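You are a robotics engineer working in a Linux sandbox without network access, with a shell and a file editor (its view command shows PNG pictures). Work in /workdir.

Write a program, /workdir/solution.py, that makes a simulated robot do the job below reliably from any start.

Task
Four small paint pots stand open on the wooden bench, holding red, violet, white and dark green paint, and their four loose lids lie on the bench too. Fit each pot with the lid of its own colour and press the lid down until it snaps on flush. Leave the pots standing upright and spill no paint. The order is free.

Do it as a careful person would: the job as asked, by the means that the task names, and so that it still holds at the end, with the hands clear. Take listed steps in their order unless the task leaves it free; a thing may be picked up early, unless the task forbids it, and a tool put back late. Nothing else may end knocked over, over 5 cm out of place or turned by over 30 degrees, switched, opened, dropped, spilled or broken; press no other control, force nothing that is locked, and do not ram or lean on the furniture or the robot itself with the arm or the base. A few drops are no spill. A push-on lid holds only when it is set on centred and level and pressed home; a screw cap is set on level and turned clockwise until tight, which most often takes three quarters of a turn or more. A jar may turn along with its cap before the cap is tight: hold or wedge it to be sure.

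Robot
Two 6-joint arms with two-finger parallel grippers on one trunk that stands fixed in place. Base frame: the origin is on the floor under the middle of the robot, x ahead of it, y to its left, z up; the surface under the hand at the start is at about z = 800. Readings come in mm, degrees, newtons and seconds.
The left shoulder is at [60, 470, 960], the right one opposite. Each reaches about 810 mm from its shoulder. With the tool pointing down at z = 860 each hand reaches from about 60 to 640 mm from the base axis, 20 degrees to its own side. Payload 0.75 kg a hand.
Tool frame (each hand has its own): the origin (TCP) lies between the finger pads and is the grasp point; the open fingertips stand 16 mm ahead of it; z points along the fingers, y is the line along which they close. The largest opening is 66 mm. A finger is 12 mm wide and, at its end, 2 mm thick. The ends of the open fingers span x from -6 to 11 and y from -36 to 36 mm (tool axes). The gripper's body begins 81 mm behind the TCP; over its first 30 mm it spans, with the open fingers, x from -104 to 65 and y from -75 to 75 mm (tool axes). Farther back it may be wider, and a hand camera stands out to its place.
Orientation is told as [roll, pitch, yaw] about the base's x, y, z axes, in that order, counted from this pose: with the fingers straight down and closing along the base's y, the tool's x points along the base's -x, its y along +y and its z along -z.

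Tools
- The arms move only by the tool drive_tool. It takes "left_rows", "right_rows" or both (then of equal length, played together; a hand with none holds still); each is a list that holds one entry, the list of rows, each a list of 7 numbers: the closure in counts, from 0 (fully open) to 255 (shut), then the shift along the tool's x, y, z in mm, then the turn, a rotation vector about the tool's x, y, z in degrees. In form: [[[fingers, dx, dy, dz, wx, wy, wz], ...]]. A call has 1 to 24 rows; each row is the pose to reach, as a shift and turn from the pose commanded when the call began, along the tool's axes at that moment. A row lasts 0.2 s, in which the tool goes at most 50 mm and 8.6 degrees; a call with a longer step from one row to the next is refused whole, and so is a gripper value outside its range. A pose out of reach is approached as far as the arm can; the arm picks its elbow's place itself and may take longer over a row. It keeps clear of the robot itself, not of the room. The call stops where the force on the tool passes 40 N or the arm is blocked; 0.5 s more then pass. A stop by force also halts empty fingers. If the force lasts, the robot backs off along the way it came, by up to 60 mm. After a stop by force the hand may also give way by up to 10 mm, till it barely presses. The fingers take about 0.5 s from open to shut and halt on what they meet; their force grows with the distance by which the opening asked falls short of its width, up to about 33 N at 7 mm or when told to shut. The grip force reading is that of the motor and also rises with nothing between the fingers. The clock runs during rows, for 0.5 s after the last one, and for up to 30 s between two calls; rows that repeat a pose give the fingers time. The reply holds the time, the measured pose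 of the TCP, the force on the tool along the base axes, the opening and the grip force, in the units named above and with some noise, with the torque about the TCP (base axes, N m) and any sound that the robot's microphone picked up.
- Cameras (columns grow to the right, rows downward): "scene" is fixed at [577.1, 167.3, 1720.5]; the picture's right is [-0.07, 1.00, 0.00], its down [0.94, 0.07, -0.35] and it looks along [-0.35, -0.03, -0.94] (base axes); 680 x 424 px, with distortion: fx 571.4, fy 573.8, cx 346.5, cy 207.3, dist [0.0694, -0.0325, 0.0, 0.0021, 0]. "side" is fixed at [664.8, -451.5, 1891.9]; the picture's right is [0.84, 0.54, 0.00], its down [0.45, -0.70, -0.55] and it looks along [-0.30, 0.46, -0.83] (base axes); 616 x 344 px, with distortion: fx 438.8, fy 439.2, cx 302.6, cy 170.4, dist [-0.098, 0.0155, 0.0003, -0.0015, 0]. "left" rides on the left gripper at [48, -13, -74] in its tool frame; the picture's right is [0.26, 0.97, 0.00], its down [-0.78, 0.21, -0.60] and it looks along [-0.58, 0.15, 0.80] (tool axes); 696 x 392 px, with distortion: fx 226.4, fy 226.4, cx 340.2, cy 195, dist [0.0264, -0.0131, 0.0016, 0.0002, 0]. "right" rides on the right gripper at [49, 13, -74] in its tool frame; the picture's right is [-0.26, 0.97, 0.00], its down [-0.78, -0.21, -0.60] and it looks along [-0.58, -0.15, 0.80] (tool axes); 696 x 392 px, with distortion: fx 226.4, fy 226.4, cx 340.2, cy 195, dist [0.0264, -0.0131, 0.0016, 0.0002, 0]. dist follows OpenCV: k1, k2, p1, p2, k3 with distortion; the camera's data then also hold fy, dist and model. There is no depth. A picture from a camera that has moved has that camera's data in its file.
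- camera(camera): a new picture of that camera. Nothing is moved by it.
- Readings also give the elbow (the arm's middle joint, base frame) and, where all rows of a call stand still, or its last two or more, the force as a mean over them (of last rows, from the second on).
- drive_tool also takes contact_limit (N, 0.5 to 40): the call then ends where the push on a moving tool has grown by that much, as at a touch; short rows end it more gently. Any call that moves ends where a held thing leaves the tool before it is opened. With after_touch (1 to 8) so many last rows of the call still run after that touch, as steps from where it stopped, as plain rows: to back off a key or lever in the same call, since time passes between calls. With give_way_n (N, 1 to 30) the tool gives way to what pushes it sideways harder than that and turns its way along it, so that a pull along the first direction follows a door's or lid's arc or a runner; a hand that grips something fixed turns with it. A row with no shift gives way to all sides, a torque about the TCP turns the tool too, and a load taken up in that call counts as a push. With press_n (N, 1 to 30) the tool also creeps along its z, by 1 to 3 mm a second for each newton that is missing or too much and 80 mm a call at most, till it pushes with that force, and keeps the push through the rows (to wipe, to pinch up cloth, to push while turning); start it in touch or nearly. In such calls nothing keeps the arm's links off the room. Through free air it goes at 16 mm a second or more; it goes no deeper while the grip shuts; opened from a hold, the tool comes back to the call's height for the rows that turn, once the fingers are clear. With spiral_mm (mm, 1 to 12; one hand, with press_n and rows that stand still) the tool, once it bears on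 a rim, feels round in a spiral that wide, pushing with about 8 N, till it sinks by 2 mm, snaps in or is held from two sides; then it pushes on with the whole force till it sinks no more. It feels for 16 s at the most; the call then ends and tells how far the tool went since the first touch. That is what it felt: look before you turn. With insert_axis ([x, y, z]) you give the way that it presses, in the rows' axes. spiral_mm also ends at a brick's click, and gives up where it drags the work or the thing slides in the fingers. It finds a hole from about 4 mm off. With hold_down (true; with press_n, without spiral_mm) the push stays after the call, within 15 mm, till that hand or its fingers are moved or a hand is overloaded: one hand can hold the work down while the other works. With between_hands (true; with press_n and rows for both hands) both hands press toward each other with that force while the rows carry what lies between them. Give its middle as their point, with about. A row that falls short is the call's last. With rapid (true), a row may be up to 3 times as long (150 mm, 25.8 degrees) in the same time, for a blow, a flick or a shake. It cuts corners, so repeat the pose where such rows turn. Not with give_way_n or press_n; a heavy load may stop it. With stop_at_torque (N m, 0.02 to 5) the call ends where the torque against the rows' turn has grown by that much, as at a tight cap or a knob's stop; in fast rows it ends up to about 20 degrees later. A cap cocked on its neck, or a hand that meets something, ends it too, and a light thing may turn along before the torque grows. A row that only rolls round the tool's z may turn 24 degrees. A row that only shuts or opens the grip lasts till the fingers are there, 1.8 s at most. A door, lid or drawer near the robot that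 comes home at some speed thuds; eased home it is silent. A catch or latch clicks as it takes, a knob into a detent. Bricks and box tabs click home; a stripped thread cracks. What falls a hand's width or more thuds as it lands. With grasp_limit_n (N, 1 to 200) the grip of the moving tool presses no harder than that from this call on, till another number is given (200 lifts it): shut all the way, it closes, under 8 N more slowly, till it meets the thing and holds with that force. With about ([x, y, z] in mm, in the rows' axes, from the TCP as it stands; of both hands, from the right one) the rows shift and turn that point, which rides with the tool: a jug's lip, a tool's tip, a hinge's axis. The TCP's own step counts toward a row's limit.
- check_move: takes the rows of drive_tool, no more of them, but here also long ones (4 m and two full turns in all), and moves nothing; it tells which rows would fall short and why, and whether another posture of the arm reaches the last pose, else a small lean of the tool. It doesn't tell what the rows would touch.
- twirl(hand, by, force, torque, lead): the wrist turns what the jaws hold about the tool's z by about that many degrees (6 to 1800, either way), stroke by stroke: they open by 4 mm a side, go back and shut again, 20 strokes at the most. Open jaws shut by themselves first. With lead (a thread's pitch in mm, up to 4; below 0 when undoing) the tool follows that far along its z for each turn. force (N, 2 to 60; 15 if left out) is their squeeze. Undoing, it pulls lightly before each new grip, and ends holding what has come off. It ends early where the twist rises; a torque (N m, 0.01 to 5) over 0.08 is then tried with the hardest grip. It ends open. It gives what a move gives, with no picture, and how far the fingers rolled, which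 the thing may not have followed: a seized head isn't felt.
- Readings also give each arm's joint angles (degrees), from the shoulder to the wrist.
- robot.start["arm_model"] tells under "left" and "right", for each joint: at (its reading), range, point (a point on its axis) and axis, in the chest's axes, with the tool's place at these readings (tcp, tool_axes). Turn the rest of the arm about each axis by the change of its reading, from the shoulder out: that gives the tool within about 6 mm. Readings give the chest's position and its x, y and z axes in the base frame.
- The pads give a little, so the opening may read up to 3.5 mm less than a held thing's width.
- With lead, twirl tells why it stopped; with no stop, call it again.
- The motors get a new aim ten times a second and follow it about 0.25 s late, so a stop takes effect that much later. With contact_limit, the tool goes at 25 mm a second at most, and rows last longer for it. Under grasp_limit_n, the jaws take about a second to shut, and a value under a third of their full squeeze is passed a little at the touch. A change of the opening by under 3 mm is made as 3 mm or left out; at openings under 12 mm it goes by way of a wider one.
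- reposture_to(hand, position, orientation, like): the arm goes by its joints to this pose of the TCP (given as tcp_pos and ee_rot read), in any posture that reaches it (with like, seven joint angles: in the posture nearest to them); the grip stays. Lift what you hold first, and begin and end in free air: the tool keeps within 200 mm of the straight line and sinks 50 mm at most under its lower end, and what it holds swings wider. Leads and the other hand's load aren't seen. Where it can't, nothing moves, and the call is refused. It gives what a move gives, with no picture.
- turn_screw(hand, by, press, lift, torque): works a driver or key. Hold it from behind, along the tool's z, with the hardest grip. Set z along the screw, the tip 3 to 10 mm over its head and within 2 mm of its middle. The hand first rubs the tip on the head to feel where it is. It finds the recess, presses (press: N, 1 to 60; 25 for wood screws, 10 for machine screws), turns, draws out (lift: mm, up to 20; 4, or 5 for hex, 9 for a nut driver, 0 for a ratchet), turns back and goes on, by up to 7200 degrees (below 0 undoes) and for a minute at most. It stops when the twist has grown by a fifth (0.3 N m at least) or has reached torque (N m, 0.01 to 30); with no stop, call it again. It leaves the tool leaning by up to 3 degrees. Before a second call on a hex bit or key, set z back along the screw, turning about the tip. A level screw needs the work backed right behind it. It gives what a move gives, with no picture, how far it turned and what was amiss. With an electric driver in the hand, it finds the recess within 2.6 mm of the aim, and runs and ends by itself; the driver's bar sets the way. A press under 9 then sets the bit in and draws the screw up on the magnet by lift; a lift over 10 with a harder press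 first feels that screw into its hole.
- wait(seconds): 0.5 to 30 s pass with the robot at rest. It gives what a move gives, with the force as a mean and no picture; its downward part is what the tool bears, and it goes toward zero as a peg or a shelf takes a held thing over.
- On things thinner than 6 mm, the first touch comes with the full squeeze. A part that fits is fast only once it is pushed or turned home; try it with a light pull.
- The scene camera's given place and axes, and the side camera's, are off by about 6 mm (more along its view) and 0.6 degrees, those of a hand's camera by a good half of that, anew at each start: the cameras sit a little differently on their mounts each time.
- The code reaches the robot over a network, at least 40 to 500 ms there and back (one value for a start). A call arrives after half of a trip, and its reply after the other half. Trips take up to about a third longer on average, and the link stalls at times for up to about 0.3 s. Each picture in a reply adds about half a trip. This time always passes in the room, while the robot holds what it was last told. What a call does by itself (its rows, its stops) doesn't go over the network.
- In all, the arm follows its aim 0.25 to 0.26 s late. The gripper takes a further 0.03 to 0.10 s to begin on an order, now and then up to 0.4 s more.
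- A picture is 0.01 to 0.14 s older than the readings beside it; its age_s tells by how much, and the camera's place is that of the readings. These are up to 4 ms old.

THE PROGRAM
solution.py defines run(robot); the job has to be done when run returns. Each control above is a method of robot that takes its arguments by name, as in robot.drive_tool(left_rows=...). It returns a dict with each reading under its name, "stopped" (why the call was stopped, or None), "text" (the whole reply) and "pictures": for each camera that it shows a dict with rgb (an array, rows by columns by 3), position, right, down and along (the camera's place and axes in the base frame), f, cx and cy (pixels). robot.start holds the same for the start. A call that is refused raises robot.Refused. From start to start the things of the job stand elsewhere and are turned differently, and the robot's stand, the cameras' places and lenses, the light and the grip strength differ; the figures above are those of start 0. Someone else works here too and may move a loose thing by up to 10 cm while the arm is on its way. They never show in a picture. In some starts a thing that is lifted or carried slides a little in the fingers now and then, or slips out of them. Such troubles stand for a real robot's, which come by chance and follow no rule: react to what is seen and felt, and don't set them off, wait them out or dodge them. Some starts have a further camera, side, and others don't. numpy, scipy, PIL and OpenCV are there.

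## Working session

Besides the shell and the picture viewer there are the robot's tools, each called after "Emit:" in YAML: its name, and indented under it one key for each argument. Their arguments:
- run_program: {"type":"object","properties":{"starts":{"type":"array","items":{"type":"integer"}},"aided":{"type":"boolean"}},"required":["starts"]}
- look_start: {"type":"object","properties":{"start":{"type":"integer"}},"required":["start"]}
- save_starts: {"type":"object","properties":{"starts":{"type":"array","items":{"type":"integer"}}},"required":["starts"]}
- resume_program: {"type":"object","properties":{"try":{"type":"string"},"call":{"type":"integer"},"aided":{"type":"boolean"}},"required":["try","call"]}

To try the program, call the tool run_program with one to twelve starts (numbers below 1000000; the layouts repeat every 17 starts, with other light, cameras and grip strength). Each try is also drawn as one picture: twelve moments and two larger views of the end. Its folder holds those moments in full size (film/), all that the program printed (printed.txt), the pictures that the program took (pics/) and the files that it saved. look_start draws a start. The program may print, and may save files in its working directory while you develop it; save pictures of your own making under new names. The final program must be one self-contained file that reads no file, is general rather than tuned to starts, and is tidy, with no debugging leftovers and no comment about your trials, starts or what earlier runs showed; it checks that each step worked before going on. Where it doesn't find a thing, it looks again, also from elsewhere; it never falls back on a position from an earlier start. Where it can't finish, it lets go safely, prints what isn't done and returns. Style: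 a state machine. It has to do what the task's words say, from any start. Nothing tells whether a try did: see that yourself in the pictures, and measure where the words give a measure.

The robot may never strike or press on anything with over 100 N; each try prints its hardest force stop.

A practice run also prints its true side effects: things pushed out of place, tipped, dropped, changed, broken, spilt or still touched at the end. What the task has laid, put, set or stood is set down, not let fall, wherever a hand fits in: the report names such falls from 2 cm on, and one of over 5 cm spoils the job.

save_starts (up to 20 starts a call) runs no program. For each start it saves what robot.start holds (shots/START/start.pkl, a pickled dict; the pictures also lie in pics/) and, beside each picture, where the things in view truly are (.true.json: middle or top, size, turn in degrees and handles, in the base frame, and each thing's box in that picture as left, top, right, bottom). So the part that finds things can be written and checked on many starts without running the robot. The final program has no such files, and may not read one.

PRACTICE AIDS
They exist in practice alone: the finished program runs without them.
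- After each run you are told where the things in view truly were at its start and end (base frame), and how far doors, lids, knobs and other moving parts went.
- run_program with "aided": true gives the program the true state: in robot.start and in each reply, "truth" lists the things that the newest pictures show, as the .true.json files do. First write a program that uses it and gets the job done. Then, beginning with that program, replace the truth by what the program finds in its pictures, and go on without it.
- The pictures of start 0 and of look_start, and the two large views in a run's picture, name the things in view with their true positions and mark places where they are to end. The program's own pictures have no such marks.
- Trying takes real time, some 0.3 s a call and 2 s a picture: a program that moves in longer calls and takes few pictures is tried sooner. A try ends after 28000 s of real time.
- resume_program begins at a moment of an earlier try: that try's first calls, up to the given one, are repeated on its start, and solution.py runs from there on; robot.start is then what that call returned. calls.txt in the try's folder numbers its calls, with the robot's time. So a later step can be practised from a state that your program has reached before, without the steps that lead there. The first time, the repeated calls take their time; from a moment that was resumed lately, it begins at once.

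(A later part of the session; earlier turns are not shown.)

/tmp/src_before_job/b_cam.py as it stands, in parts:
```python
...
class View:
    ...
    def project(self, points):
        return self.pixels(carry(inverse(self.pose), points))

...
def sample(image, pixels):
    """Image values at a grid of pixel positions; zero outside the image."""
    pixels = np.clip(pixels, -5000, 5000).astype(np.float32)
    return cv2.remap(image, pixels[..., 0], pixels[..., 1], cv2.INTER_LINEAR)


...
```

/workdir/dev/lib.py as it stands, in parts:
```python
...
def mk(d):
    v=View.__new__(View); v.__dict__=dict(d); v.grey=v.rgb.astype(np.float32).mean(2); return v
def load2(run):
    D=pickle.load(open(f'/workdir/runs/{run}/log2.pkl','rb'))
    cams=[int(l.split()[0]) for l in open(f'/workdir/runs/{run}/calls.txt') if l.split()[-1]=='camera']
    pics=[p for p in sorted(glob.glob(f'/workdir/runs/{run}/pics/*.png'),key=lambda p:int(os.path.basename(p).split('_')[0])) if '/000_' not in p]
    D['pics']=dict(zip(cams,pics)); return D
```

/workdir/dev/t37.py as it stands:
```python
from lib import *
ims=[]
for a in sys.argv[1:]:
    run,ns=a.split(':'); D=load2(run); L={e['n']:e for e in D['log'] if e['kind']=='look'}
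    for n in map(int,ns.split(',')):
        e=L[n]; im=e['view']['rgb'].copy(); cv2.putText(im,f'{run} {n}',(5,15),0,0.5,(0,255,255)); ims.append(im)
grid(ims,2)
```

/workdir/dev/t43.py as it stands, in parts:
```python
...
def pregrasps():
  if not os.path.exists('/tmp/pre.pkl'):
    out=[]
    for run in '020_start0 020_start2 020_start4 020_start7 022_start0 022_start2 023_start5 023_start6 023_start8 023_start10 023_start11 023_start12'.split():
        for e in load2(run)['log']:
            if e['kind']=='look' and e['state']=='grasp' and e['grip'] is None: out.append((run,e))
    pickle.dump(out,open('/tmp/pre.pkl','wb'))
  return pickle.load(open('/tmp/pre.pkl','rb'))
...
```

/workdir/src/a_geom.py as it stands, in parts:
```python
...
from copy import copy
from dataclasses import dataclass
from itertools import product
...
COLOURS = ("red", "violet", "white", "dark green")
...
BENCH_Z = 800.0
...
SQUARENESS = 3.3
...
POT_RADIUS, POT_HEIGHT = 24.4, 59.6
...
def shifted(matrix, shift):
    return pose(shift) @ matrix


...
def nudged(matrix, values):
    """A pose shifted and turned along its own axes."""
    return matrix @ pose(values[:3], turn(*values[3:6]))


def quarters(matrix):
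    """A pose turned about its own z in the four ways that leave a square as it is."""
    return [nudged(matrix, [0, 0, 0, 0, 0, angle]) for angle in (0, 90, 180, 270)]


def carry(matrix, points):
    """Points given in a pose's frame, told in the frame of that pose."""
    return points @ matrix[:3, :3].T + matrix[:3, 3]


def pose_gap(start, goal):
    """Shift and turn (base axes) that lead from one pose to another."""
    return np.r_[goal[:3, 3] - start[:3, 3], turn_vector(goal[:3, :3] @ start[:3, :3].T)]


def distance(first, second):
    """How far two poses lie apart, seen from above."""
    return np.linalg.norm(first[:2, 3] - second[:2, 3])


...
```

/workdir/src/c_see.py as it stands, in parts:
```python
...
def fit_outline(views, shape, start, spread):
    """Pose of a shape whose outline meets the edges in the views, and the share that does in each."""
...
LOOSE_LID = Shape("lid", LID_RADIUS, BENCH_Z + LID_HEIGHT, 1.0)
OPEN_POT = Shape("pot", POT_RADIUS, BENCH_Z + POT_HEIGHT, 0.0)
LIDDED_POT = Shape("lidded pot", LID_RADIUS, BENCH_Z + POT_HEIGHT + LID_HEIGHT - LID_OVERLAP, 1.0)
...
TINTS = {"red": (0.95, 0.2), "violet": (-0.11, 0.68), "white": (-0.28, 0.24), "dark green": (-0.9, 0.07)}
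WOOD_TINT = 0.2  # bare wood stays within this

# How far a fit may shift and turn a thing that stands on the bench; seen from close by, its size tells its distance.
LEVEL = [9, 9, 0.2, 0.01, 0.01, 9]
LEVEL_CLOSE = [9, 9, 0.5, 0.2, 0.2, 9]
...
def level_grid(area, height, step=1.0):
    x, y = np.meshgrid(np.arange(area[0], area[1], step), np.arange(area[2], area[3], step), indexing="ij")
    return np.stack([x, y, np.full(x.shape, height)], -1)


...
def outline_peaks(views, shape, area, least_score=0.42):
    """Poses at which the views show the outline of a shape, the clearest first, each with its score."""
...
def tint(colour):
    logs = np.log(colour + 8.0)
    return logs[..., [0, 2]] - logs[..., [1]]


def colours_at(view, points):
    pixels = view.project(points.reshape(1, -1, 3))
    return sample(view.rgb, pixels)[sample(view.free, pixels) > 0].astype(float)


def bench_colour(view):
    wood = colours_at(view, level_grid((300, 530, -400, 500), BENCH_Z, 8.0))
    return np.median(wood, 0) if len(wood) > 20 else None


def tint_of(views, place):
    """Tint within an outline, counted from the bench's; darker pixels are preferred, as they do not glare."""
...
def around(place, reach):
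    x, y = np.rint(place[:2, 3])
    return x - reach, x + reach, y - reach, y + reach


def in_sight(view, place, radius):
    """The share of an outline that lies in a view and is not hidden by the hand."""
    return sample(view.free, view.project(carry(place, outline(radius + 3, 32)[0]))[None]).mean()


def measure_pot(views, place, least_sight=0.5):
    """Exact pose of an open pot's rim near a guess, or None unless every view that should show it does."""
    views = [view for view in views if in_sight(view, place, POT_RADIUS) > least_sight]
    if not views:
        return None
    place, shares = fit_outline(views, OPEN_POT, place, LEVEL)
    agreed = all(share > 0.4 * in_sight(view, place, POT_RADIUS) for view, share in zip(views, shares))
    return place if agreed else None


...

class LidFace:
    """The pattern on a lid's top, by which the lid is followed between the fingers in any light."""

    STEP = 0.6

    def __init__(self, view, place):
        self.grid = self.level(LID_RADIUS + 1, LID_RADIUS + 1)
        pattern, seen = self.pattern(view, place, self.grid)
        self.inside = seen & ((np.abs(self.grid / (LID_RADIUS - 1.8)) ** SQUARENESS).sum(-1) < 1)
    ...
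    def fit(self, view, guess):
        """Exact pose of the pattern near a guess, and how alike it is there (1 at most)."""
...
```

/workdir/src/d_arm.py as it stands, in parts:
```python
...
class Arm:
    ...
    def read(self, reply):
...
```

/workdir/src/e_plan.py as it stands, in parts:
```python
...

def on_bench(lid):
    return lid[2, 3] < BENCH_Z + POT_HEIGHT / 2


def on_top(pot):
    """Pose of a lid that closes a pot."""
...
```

View /tmp/c.png

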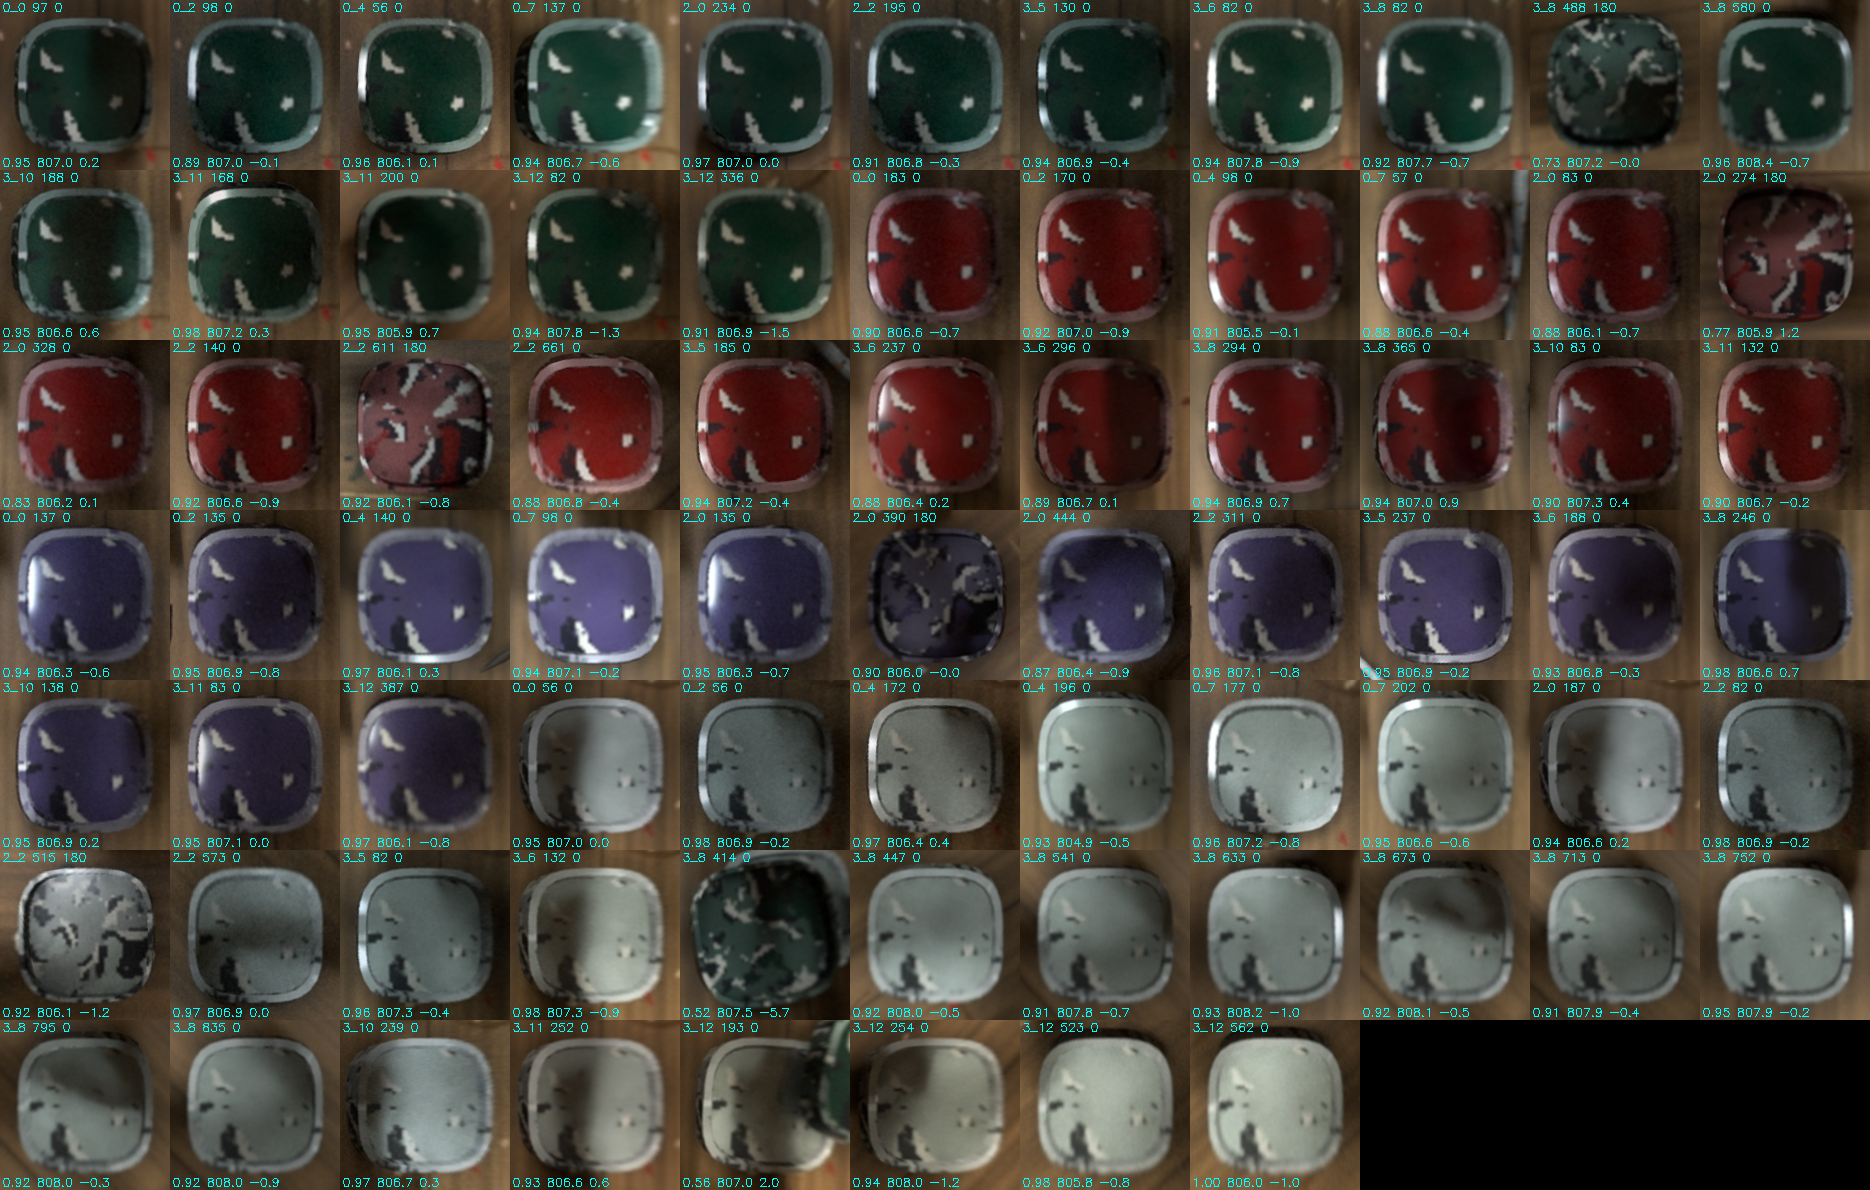

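```bash
cd /workdir/dev; cat > t44.py <<'EOF'
from t43 import *
rows=[]; F={}
for run,e in pregrasps():
    v=mk(e['view']); g=e['goal']; T=e['truth'][e['colour']+' pot lid']
    if not on_bench(g): continue
    pk=outline_peaks([v],LOOSE_LID,around(g,10),0.2)
    if not pk: continue
    p,sh=fit_outline([v],LOOSE_LID,pk[0][0],LEVEL_CLOSE)
    f=LidFace(v,p); inner=f.inside&((np.abs(f.grid/20)**SQUARENESS).sum(-1)<1); m=(f.known[inner]**2).sum(-1)
    rows.append((run,e,v,p,sh[0],T,m.mean(),np.median(m),tint_of([v],p)))
    if (run,e['colour']) not in F and sh[0]>0.8 and T['tilt']==0: F[run,e['colour']]=[LidFace(v,q) for q in quarters(p)]
f0=LidFace.fit
for run,e,v,p,sh,T,m,med,tn in sorted(rows,key=lambda r:(r[1]['colour'],r[5]['tilt'])):
    s=f"{run} {e['n']:4} {e['colour'][:3]} tilt {T['tilt']:3} share {sh:.2f} mottle {m:.2f} {med:.2f} tint {tn}"
    for c in COLOURS:
        if (run,c) in F:
            L=sorted(f.fit(v,p)[1] for f in F[run,c]); s+=f' | {c[:3]} {L[-1]:.2f} {L[-2]:.2f}'
    print(s)
EOF
time python3 t44.py
```

```text
020_start0   97 dar tilt   0 share 0.95 mottle 0.34 0.22 tint [-0.62  0.1 ] | red 0.51 0.21 | vio 0.48 0.27 | whi 0.24 0.22 | dar 1.00 0.20
020_start2   98 dar tilt   0 share 0.89 mottle 0.42 0.34 tint [-0.94  0.07] | red 0.54 0.27 | vio 0.53 0.32 | whi 0.22 0.12 | dar 1.00 0.36
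020_start4   56 dar tilt   0 share 0.96 mottle 0.39 0.31 tint [-0.89  0.03] | red 0.63 0.32 | vio 0.68 0.36 | whi 0.19 0.09 | dar 1.00 0.34
020_start7  137 dar tilt   0 share 0.94 mottle 0.32 0.18 tint [-0.86  0.13] | red 0.66 0.37 | vio 0.71 0.34 | whi 0.29 0.11 | dar 1.00 0.35
022_start0  234 dar tilt   0 share 0.97 mottle 0.29 0.16 tint [-0.82  0.1 ] | red 0.55 0.29 | vio 0.56 0.27 | whi 0.24 0.21 | dar 1.00 0.37
022_start2  195 dar tilt   0 share 0.91 mottle 0.42 0.35 tint [-0.91  0.06] | red 0.53 0.29 | vio 0.54 0.33 | whi 0.21 0.08 | dar 1.00 0.38
023_start5  130 dar tilt   0 share 0.94 mottle 0.34 0.23 tint [-0.94  0.11] | red 0.64 0.21 | vio 0.60 0.28 | whi 0.30 0.05 | dar 1.00 0.23
023_start6   82 dar tilt   0 share 0.94 mottle 0.33 0.21 tint [-0.84  0.07] | red 0.55 0.28 | vio 0.58 0.33 | whi 0.26 0.24 | dar 1.00 0.43
023_start8   82 dar tilt   0 share 0.92 mottle 0.32 0.20 tint [-0.86  0.07] | red 0.65 0.32 | vio 0.56 0.31 | whi 0.36 0.22 | dar 1.00 0.46
023_start8  580 dar tilt   0 share 0.96 mottle 0.30 0.16 tint [-0.95  0.12] | red 0.61 0.32 | vio 0.59 0.27 | whi 0.40 0.15 | dar 0.79 0.44
023_start10  188 dar tilt   0 share 0.95 mottle 0.44 0.39 tint [-0.33  0.08] | red 0.58 0.25 | vio 0.50 0.27 | whi 0.14 0.13 | dar 1.00 0.33
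023_start11  168 dar tilt   0 share 0.98 mottle 0.43 0.38 tint [-0.69  0.1 ] | red 0.55 0.23 | vio 0.62 0.28 | whi 0.23 0.15 | dar 1.00 0.28
023_start11  200 dar tilt   0 share 0.95 mottle 0.42 0.34 tint [-0.83  0.06] | red 0.53 0.33 | vio 0.52 0.29 | whi 0.28 0.16 | dar 0.67 0.36
023_start12   82 dar tilt   0 share 0.94 mottle 0.33 0.22 tint [-0.91  0.06] | vio 0.61 0.26 | whi 0.32 0.21 | dar 1.00 0.24
023_start12  336 dar tilt   0 share 0.91 mottle 0.35 0.23 tint [-0.83 -0.  ] | vio 0.60 0.30 | whi 0.34 0.25 | dar 0.79 0.33
023_start8  488 dar tilt 180 share 0.73 mottle 0.56 0.63 tint [-0.32  0.2 ] | red 0.07 0.05 | vio 0.10 0.10 | whi 0.21 0.19 | dar 0.09 0.08
020_start0  183 red tilt   0 share 0.90 mottle 0.44 0.40 tint [0.99 0.19] | red 1.00 0.11 | vio 0.49 0.16 | whi 0.32 0.16 | dar 0.50 0.23
020_start2  170 red tilt   0 share 0.92 mottle 0.41 0.34 tint [1.05 0.19] | red 1.00 0.12 | vio 0.56 0.21 | whi 0.41 0.10 | dar 0.55 0.28
020_start4   98 red tilt   0 share 0.91 mottle 0.35 0.24 tint [1.04 0.1 ] | red 1.00 0.20 | vio 0.64 0.23 | whi 0.34 0.07 | dar 0.63 0.32
020_start7   57 red tilt   0 share 0.88 mottle 0.35 0.22 tint [1.06 0.05] | red 1.00 0.23 | vio 0.69 0.26 | whi 0.42 0.10 | dar 0.64 0.35
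022_start0   83 red tilt   0 share 0.88 mottle 0.44 0.39 tint [1.05 0.14] | red 1.00 0.12 | vio 0.46 0.16 | whi 0.37 0.18 | dar 0.54 0.29
022_start0  328 red tilt   0 share 0.83 mottle 0.37 0.29 tint [0.98 0.21] | red 0.56 0.17 | vio 0.61 0.23 | whi 0.18 0.17 | dar 0.64 0.32
022_start2  140 red tilt   0 share 0.92 mottle 0.42 0.36 tint [1.02 0.09] | red 1.00 0.13 | vio 0.56 0.21 | whi 0.40 0.12 | dar 0.53 0.30
022_start2  661 red tilt   0 share 0.88 mottle 0.32 0.19 tint [0.87 0.21] | red 0.55 0.21 | vio 0.64 0.30 | whi 0.38 0.19 | dar 0.60 0.29
023_start5  185 red tilt   0 share 0.94 mottle 0.36 0.26 tint [1.02 0.08] | red 1.00 0.18 | vio 0.54 0.21 | whi 0.36 0.06 | dar 0.65 0.19
023_start6  237 red tilt   0 share 0.88 mottle 0.35 0.25 tint [0.97 0.16] | red 1.00 0.17 | vio 0.72 0.23 | whi 0.25 0.16 | dar 0.54 0.29
023_start6  296 red tilt   0 share 0.89 mottle 0.34 0.21 tint [0.51 0.13] | red 0.61 0.20 | vio 0.55 0.23 | whi 0.29 0.28 | dar 0.57 0.31
023_start8  294 red tilt   0 share 0.94 mottle 0.35 0.24 tint [0.98 0.22] | red 1.00 0.19 | vio 0.40 0.27 | whi 0.45 0.18 | dar 0.65 0.32
023_start8  365 red tilt   0 share 0.94 mottle 0.48 0.47 tint [0.8  0.18] | red 0.46 0.40 | vio 0.65 0.24 | whi 0.37 0.20 | dar 0.63 0.35
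023_start10   83 red tilt   0 share 0.90 mottle 0.40 0.32 tint [0.98 0.21] | red 1.00 0.12 | vio 0.47 0.21 | whi 0.15 0.13 | dar 0.58 0.25
023_start11  132 red tilt   0 share 0.90 mottle 0.40 0.33 tint [1.06 0.2 ] | red 1.00 0.15 | vio 0.52 0.16 | whi 0.42 0.16 | dar 0.55 0.24
022_start0  274 red tilt 180 share 0.77 mottle 0.60 0.69 tint [0.34 0.24] | red -0.00 -0.00 | vio -0.04 -0.04 | whi 0.13 0.04 | dar -0.03 -0.03
022_start2  611 red tilt 180 share 0.92 mottle 0.57 0.66 tint [0.2  0.25] | red 0.06 0.04 | vio 0.06 0.05 | whi 0.25 0.16 | dar 0.06 0.03
020_start0  137 vio tilt   0 share 0.94 mottle 0.35 0.24 tint [-0.1   0.67] | red 0.48 0.16 | vio 1.00 0.15 | whi 0.17 0.16 | dar 0.48 0.27
020_start2  135 vio tilt   0 share 0.95 mottle 0.40 0.33 tint [-0.06  0.62] | red 0.55 0.21 | vio 1.00 0.22 | whi 0.47 0.08 | dar 0.53 0.33
020_start4  140 vio tilt   0 share 0.97 mottle 0.25 0.06 tint [-0.13  0.53] | red 0.64 0.23 | vio 1.00 0.37 | whi 0.48 0.17 | dar 0.69 0.37
020_start7   98 vio tilt   0 share 0.94 mottle 0.24 0.06 tint [-0.11  0.62] | red 0.68 0.26 | vio 1.00 0.35 | whi 0.50 0.19 | dar 0.69 0.32
022_start0  135 vio tilt   0 share 0.95 mottle 0.36 0.26 tint [-0.08  0.66] | red 0.46 0.16 | vio 1.00 0.14 | whi 0.15 0.15 | dar 0.55 0.26
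022_start0  444 vio tilt   0 share 0.87 mottle 0.38 0.30 tint [-0.12  0.47] | red 0.46 0.12 | vio 0.43 0.27 | whi 0.42 0.24 | dar 0.50 0.30
022_start2  311 vio tilt   0 share 0.96 mottle 0.38 0.30 tint [-0.09  0.59] | red 0.56 0.20 | vio 1.00 0.25 | whi 0.46 0.08 | dar 0.54 0.33
023_start5  237 vio tilt   0 share 0.95 mottle 0.29 0.11 tint [-0.09  0.54] | red 0.53 0.22 | vio 1.00 0.34 | whi 0.48 0.12 | dar 0.59 0.27
023_start6  188 vio tilt   0 share 0.93 mottle 0.42 0.34 tint [-0.09  0.62] | red 0.72 0.22 | vio 1.00 0.28 | whi 0.26 0.25 | dar 0.58 0.33
023_start8  246 vio tilt   0 share 0.98 mottle 0.36 0.25 tint [-0.11  0.52] | red 0.39 0.26 | vio 1.00 0.24 | whi 0.52 0.17 | dar 0.56 0.31
023_start10  138 vio tilt   0 share 0.95 mottle 0.32 0.19 tint [-0.09  0.64] | red 0.47 0.21 | vio 1.00 0.18 | whi 0.33 0.21 | dar 0.50 0.27
023_start11   83 vio tilt   0 share 0.95 mottle 0.34 0.20 tint [-0.08  0.63] | red 0.52 0.17 | vio 1.00 0.18 | whi 0.23 0.18 | dar 0.62 0.28
023_start12  387 vio tilt   0 share 0.97 mottle 0.37 0.30 tint [-0.13  0.62] | vio 1.00 0.26 | whi 0.27 0.22 | dar 0.61 0.27
022_start0  390 vio tilt 180 share 0.90 mottle 0.59 0.73 tint [-0.14  0.38] | red 0.08 0.05 | vio 0.08 0.07 | whi 0.17 0.12 | dar 0.09 0.03
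020_start0   56 whi tilt   0 share 0.95 mottle 0.35 0.26 tint [-0.25  0.27] | red 0.32 0.16 | vio 0.17 0.16 | whi 1.00 0.18 | dar 0.24 0.23
020_start2   56 whi tilt   0 share 0.98 mottle 0.28 0.14 tint [-0.25  0.26] | red 0.40 0.10 | vio 0.47 0.10 | whi 1.00 0.24 | dar 0.24 0.11
020_start4  172 whi tilt   0 share 0.97 mottle 0.29 0.16 tint [-0.26  0.26] | red 0.34 0.07 | vio 0.45 0.16 | whi 1.00 0.23 | dar 0.21 0.08
020_start4  196 whi tilt   0 share 0.93 mottle 0.26 0.16 tint [-0.27  0.28] | red 0.45 0.12 | vio 0.55 0.19 | whi 0.68 0.26 | dar 0.25 0.15
020_start7  177 whi tilt   0 share 0.96 mottle 0.20 0.05 tint [-0.23  0.18] | red 0.42 0.11 | vio 0.49 0.14 | whi 1.00 0.22 | dar 0.29 0.09
020_start7  202 whi tilt   0 share 0.95 mottle 0.25 0.12 tint [-0.25  0.26] | red 0.46 0.22 | vio 0.56 0.24 | whi 0.59 0.24 | dar 0.33 0.23
022_start0  187 whi tilt   0 share 0.94 mottle 0.35 0.27 tint [-0.26  0.25] | red 0.37 0.18 | vio 0.16 0.16 | whi 1.00 0.15 | dar 0.22 0.22
022_start2   82 whi tilt   0 share 0.98 mottle 0.27 0.15 tint [-0.25  0.25] | red 0.40 0.13 | vio 0.46 0.09 | whi 1.00 0.21 | dar 0.21 0.08
022_start2  573 whi tilt   0 share 0.97 mottle 0.37 0.32 tint [-0.25  0.23] | red 0.33 0.29 | vio 0.37 0.29 | whi 0.45 0.21 | dar 0.32 0.27
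023_start5   82 whi tilt   0 share 0.96 mottle 0.26 0.12 tint [-0.24  0.24] | red 0.36 0.06 | vio 0.44 0.11 | whi 1.00 0.19 | dar 0.30 0.04
023_start6  132 whi tilt   0 share 0.98 mottle 0.35 0.27 tint [-0.23  0.27] | red 0.25 0.16 | vio 0.26 0.24 | whi 1.00 0.16 | dar 0.25 0.24
023_start8  414 whi tilt   0 share 0.52 mottle 0.63 0.73 tint [-0.38  0.18] | red 0.08 0.01 | vio 0.04 -0.08 | whi 0.05 0.03 | dar -0.03 -0.11
023_start8  447 whi tilt   0 share 0.92 mottle 0.23 0.10 tint [-0.23  0.23] | red 0.44 0.16 | vio 0.50 0.17 | whi 1.00 0.22 | dar 0.33 0.20
023_start8  541 whi tilt   0 share 0.91 mottle 0.28 0.16 tint [-0.24  0.26] | red 0.36 0.06 | vio 0.43 0.22 | whi 0.64 0.22 | dar 0.16 0.07
023_start8  633 whi tilt   0 share 0.93 mottle 0.20 0.06 tint [-0.27  0.24] | red 0.34 0.13 | vio 0.48 0.17 | whi 0.69 0.30 | dar 0.23 0.10
023_start8  673 whi tilt   0 share 0.92 mottle 0.38 0.31 tint [-0.24  0.25] | red 0.39 0.22 | vio 0.47 0.31 | whi 0.64 0.20 | dar 0.34 0.18
023_start8  713 whi tilt   0 share 0.91 mottle 0.28 0.16 tint [-0.25  0.26] | red 0.41 0.13 | vio 0.51 0.28 | whi 0.70 0.27 | dar 0.27 0.16
023_start8  752 whi tilt   0 share 0.95 mottle 0.19 0.05 tint [-0.26  0.25] | red 0.35 0.13 | vio 0.51 0.17 | whi 0.70 0.31 | dar 0.25 0.08
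023_start8  795 whi tilt   0 share 0.92 mottle 0.36 0.27 tint [-0.22  0.24] | red 0.35 0.27 | vio 0.48 0.32 | whi 0.63 0.20 | dar 0.31 0.24
023_start8  835 whi tilt   0 share 0.92 mottle 0.28 0.16 tint [-0.23  0.26] | red 0.38 0.17 | vio 0.55 0.27 | whi 0.67 0.27 | dar 0.30 0.19
023_start10  239 whi tilt   0 share 0.97 mottle 0.27 0.11 tint [-0.29  0.28] | red 0.16 0.14 | vio 0.32 0.21 | whi 1.00 0.29 | dar 0.15 0.14
023_start11  252 whi tilt   0 share 0.93 mottle 0.39 0.35 tint [-0.22  0.26] | red 0.41 0.16 | vio 0.23 0.19 | whi 1.00 0.17 | dar 0.22 0.16
023_start12  193 whi tilt   0 share 0.56 mottle 0.47 0.45 tint [-0.17  0.15] | vio 0.49 0.15 | whi 0.20 0.17 | dar 0.33 0.14
023_start12  254 whi tilt   0 share 0.94 mottle 0.31 0.17 tint [-0.26  0.24] | vio 0.26 0.23 | whi 1.00 0.12 | dar 0.32 0.21
023_start12  523 whi tilt   0 share 0.98 mottle 0.19 0.06 tint [-0.3  0.3] | vio 0.35 -0.03 | whi 0.41 0.17 | dar 0.16 0.01
023_start12  562 whi tilt   0 share 1.00 mottle 0.20 0.06 tint [-0.28  0.32] | vio 0.44 0.02 | whi 0.40 0.22 | dar 0.20 0.03
022_start2  515 whi tilt 180 share 0.92 mottle 0.51 0.47 tint [-0.24  0.19] | red 0.01 0.00 | vio 0.04 0.03 | whi 0.26 0.15 | dar 0.01 -0.03
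real	2m47.566s
user	2m47.563s
sys	0m0.176s
```

```bash
cd /workdir/dev; cat > t45.py <<'EOF'
from t43 import *
def mottle(view,place,k,th):
    g=level_grid((-19,19.1,-19,19.1),0.0,0.6)
    logs=np.log(sample(view.grey,view.project(carry(place,g)))+8)
    logs=cv2.GaussianBlur(logs,(0,0),1.0)
    return np.mean(np.abs(logs-ndimage.median_filter(logs,k))>th)
R={0:[],180:[]}
O=[(15,0.1),(15,0.2),(25,0.1),(25,0.15),(25,0.25),(35,0.2)]
for run,e in pregrasps():
    v=mk(e['view']); g=e['goal']; T=e['truth'][e['colour']+' pot lid']
    if not on_bench(g): continue
    pk=outline_peaks([v],LOOSE_LID,around(g,10),0.2)
    if not pk: continue
    p,sh=fit_outline([v],LOOSE_LID,pk[0][0],LEVEL_CLOSE)
    t=180 if e['n']==414 else T['tilt']
    R[t].append([mottle(v,p,*o) for o in O])
print(O); print('top median',np.median(R[0],0),'max',np.sort(R[0],0)[-3:]); print(np.array(R[180]))
# peeps
rows=[]
for run in '020_start0 020_start2 020_start4 020_start7 022_start0 022_start2 023_start5 023_start6 023_start8 023_start10 023_start11 023_start12'.split():
    for e in load2(run)['log']:
        if e['kind']=='look' and e['state']=='bring' and e['pot'] is not None:
            v=mk(e['view']); P=e['pot']; r=[]
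            for d in ((0,0),(8,0),(0,-10),(-20,20),(0,50)):
                q=shifted(P,np.r_[d,0]); si=in_sight(v,q,POT_RADIUS)
                if si<0.2: r+=[si,-1,-1,-1]; continue
                p,sh=fit_outline([v],OPEN_POT,q,LEVEL); si=in_sight(v,p,POT_RADIUS)+1e-3
                pk=outline_peaks([v],OPEN_POT,around(p,2),-1); r+=[si,sh[0]/si,pk[0][1]/si,distance(p,q)]
            rows.append(r)
A=np.array(rows); print(A[np.argsort(A[:,2])][:12,:4]); print(len(A),np.median(A[:,:4],0),A[:,:4].max(0))
for k in range(1,5):
    B=A[:,4*k:4*k+4]; B=B[(B[:,3]>=0)&(B[:,3]<2.5)]; print(k,len(B),B.max(0) if len(B) else '')
EOF
time python3 t45.py
```

```text
[(15, 0.1), (15, 0.2), (25, 0.1), (25, 0.15), (25, 0.25), (35, 0.2)]
top median [0.15 0.09 0.19 0.15 0.11 0.14] max [[0.18 0.11 0.27 0.18 0.13 0.25]
 [0.18 0.11 0.33 0.22 0.13 0.26]
 [0.19 0.12 0.36 0.23 0.13 0.28]]
[[0.42 0.25 0.5  0.4  0.28 0.36]
 [0.41 0.24 0.48 0.38 0.25 0.34]
 [0.35 0.18 0.44 0.33 0.19 0.27]
 [0.41 0.25 0.5  0.4  0.27 0.36]
 [0.42 0.24 0.57 0.44 0.29 0.42]
 [0.39 0.22 0.45 0.34 0.22 0.3 ]]
[[0.66 0.31 0.21 1.03]
 [0.56 0.72 0.59 0.15]
 [0.5  0.76 0.61 0.23]
 [0.5  0.69 0.62 0.77]
 [0.53 0.81 0.63 0.24]
 [0.53 0.65 0.64 0.23]
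 [0.53 0.82 0.65 0.04]
 [0.53 0.82 0.65 0.45]
 [0.53 0.72 0.65 0.06]
 [0.53 0.82 0.66 0.14]
 [0.47 0.86 0.66 0.34]
 [0.53 0.84 0.66 0.27]]
50 [0.53 0.86 0.7  0.25] [0.66 1.11 0.77 1.03]
1 48 [0.72 0.53 0.59 2.27]
2 48 [0.72 0.55 0.46 2.43]
3 49 [0.72 0.37 0.26 2.5 ]
4 34 [0.84 0.56 0.51 2.1 ]
real	0m30.490s
user	0m29.202s
sys	0m1.198s
```

```bash
cd /workdir/dev; cat > t46.py <<'EOF'
from t43 import *
from collections import defaultdict
R=defaultdict(list)
for run,e in pregrasps():
    v=mk(e['view']); g=e['goal']; T=e['truth'][e['colour']+' pot lid']
    if not on_bench(g) or e['n']==414: continue
    pk=outline_peaks([v],LOOSE_LID,around(g,10),0.2)
    if not pk: continue
    p=pk[0][0]; wood=bench_colour(v)
    r=[]
    for rad,pc in ((14,35),(20,50),(20,65)):
        seen=colours_at(v,carry(p,level_grid((-rad,rad+1,-rad,rad+1),0.0,2.0))); c=np.percentile(seen,pc,0)
        r+=[*(tint(c)-tint(wood)),np.log((c.mean()+8)/(wood.mean()+8))]
    seen=colours_at(v,carry(p,level_grid((-18,19,-18,19),0.0,2.0))); r+=[*(np.median(tint(seen),0)-tint(wood))]
    R[e['colour'],T['tilt']].append(r)
for k in sorted(R):
    a=np.array(R[k]); print(k,len(a)); print('   min',a.min(0)); print('   med',np.median(a,0)); print('   max',a.max(0))
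EOF
time python3 t46.py; python3 t37.py 023_start10:188 023_start6:296
```

```text
('dark green', 0) 15
   min [-0.95 -0.   -1.52 -0.83  0.02 -1.29 -0.77  0.03 -1.17 -0.83  0.02]
   med [-0.86  0.07 -1.1  -0.76  0.1  -1.01 -0.69  0.09 -0.92 -0.75  0.09]
   max [-0.33  0.13 -0.85 -0.42  0.16 -0.77 -0.53  0.18 -0.69 -0.37  0.13]
('dark green', 180) 1
   min [-0.34  0.17 -0.58 -0.36  0.22 -0.47 -0.34  0.23 -0.28 -0.34  0.21]
   med [-0.34  0.17 -0.58 -0.36  0.22 -0.47 -0.34  0.23 -0.28 -0.34  0.21]
   max [-0.34  0.17 -0.58 -0.36  0.22 -0.47 -0.34  0.23 -0.28 -0.34  0.21]
('red', 0) 15
   min [ 0.52  0.09 -1.28  0.65  0.07 -1.17  0.72  0.12 -0.93  0.59  0.09]
   med [ 0.98  0.17 -0.86  0.86  0.18 -0.73  0.79  0.2  -0.62  0.91  0.19]
   max [ 1.1   0.2  -0.61  0.99  0.26 -0.5   0.91  0.34 -0.4   1.    0.24]
('red', 180) 2
   min [ 0.2   0.24 -0.66  0.18  0.25 -0.63  0.17  0.25 -0.44  0.19  0.25]
   med [ 0.28  0.25 -0.49  0.25  0.26 -0.45  0.19  0.26 -0.27  0.2   0.26]
   max [ 0.35  0.26 -0.31  0.31  0.27 -0.26  0.22  0.27 -0.1   0.22  0.27]
('violet', 0) 13
   min [-0.13  0.47 -1.08 -0.13  0.43 -0.89 -0.16  0.47 -0.69 -0.14  0.47]
   med [-0.1   0.61 -0.72 -0.11  0.61 -0.63 -0.11  0.6  -0.52 -0.11  0.6 ]
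   max [-0.06  0.65  0.11 -0.08  0.67  0.13 -0.09  0.64  0.18 -0.09  0.64]
('violet', 180) 1
   min [-0.16  0.36 -0.42 -0.17  0.35 -0.36 -0.19  0.39 -0.23 -0.17  0.36]
   med [-0.16  0.36 -0.42 -0.17  0.35 -0.36 -0.19  0.39 -0.23 -0.17  0.36]
   max [-0.16  0.36 -0.42 -0.17  0.35 -0.36 -0.19  0.39 -0.23 -0.17  0.36]
('white', 0) 25
   min [-0.29  0.17 -0.79 -0.29  0.17 -0.59 -0.3   0.19 -0.34 -0.3   0.18]
   med [-0.24  0.25  0.05 -0.26  0.26  0.14 -0.26  0.27  0.22 -0.26  0.26]
   max [-0.17  0.32  0.53 -0.2   0.32  0.55 -0.23  0.32  0.63 -0.23  0.32]
('white', 180) 1
   min [-0.24  0.2   0.11 -0.23  0.22  0.14 -0.24  0.22  0.28 -0.23  0.21]
   med [-0.24  0.2   0.11 -0.23  0.22  0.14 -0.24  0.22  0.28 -0.23  0.21]
   max [-0.24  0.2   0.11 -0.23  0.22  0.14 -0.24  0.22  0.28 -0.23  0.21]
real	0m3.779s
user	0m3.826s
sys	0m0.112s
```

View /tmp/c.png

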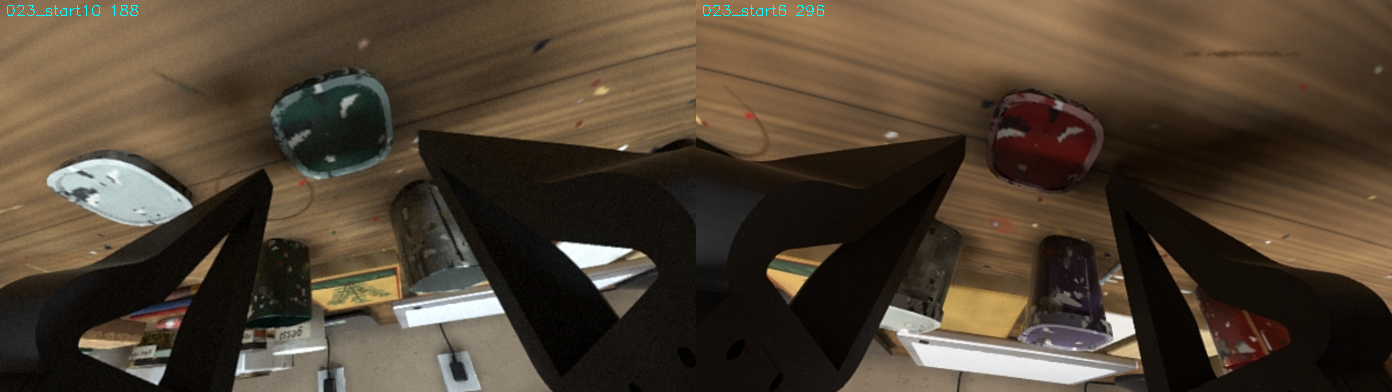

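```bash
cd /workdir; python3 - <<'EOF'
p='/workdir/src/c_see.py'; s=open(p).read()
def rep(a,b):
    global s
    assert s.count(a)==1,(s.count(a),a); s=s.replace(a,b)
old=s[s.index('    place, shares = fit_outline(views, OPEN_POT'):s.index('class LidFace')]
new='''    place = fit_outline(views, OPEN_POT, place, LEVEL)[0]
    agreed = all(outline_peaks([view], OPEN_POT, around(place, 2), 0.52 * in_sight(view, place, POT_RADIUS)) for view in views)
    return place if agreed else None


def measure_lid(view, place):
    """Exact pose of a level lid near a guess, turned as nearly like the guess as it can be, and the share of
    its outline that is seen; or None and 0. It may lie on top of another lid, or of a rim."""
    fits = []
    for rise in (0.0, 4.5):
        shape = replace(LOOSE_LID, height=(LOOSE_LID if on_bench(place) else LIDDED_POT).height + rise)
        for peak, _ in outline_peaks([view], shape, around(place, 10), least_score=0.35):
            start = min(quarters(peak), key=lambda turned: abs(pose_gap(place, turned)[5]))
            lid, shares = fit_outline([view], shape, start, LEVEL_CLOSE)
            fits.append((shares[0] - 0.02 * rise, lid, shares[0]))
    return max(fits, key=lambda fit: fit[0], default=(0, None, 0))[1:]


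def is_underside(view, lid):
    """A lid's top is plain paint with a few chips; its underside is mottled all over."""
    pixels = view.project(carry(lid, level_grid((-19, 19, -19, 19), 0.0, 0.6)))
    shades = cv2.GaussianBlur(np.log(sample(view.grey, pixels) + 8), (0, 0), 1.0)
    return np.mean(np.abs(shades - ndimage.median_filter(shades, 15)) > 0.1) > 0.27


def paint_of(view, lid, colours):
    """Which of some colours a lid's top has, seen from close by and perhaps half in the hand's shadow."""
    seen, wood = colours_at(view, carry(lid, level_grid((-20, 21, -20, 21), 0.0, 2.0))), bench_colour(view)
    if len(seen) < 80 or wood is None:
        return None
    paint = np.percentile(seen, 65, 0)
    looks = np.r_[tint(paint) - tint(wood), np.log((paint.mean() + 8) / (wood.mean() + 8))]
    return min(colours, key=lambda colour: np.linalg.norm((looks - LID_PAINTS[colour]) * [1, 1, 0.25]))


'''
s=s.replace(old,new)
rep('''WOOD_TINT = 0.2  # bare wood stays within this
''','''WOOD_TINT = 0.2  # bare wood stays within this
# The same for the lit part of a lid's top, and the log of its brightness over the bench's.
LID_PAINTS = {"red": (0.79, 0.2, -0.6), "violet": (-0.11, 0.6, -0.5), "white": (-0.26, 0.27, 0.2), "dark green": (-0.69, 0.09, -0.9)}
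''')
rep('''def in_sight(view''','''def on_bench(lid):
    return lid[2, 3] < BENCH_Z + POT_HEIGHT / 2


def in_sight(view''')
open(p,'w').write(s)
p='/workdir/src/e_plan.py'; s=open(p).read()
rep('''def on_bench(lid):
    return lid[2, 3] < BENCH_Z + POT_HEIGHT / 2


''','')
open(p,'w').write(s)
p='/workdir/src/a_geom.py'; s=open(p).read()
rep('from dataclasses import dataclass','from dataclasses import dataclass, replace')
open(p,'w').write(s)
EOF
cd dev; cat > t47.py <<'EOF'
from t43 import *
for run,e in pregrasps():
    v=mk(e['view']); g=e['goal']; T=e['truth'][e['colour']+' pot lid']
    lid,sh=measure_lid(v,nudged(g,[3,-4,0,0,0,5]))
    if lid is None: print(run,e['n'],'none',T); continue
    u=is_underside(v,lid); c=paint_of(v,lid,COLOURS)
    if u or c!=e['colour'] or sh<0.85 or abs(lid[2,3]-807)>1.3 or T['tilt']: print(run,e['n'],e['colour'],T['centre'][2],T['tilt'],'|',c,u,round(sh,2),lid[2,3].round(1))
EOF
time python3 t47.py
```

```text
020_start4 98 red 804.0 0 | red False 0.91 805.5
020_start4 196 white 804.0 0 | white False 0.93 804.9
022_start0 274 red 804.0 180 | violet True 0.77 805.9
022_start0 328 red 804.0 0 | red False 0.83 806.2
022_start0 390 violet 804.0 180 | white True 0.9 806.0
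022_start2 515 white 804.0 180 | white True 0.92 806.1
022_start2 611 red 804.0 180 | white True 0.92 806.1
022_start2 702 dark green 862.0 11 | dark green True 0.63 862.5
022_start2 723 dark green 862.0 12 | dark green False 0.62 863.1
023_start8 414 white 804.0 0 | white True 0.93 813.3
023_start8 488 dark green 804.0 180 | white True 0.73 807.2
023_start8 580 dark green 804.0 0 | dark green False 0.96 808.4
023_start12 193 white 804.0 0 | white False 0.56 807.0
real	0m11.822s
user	0m11.911s
sys	0m0.100s
```

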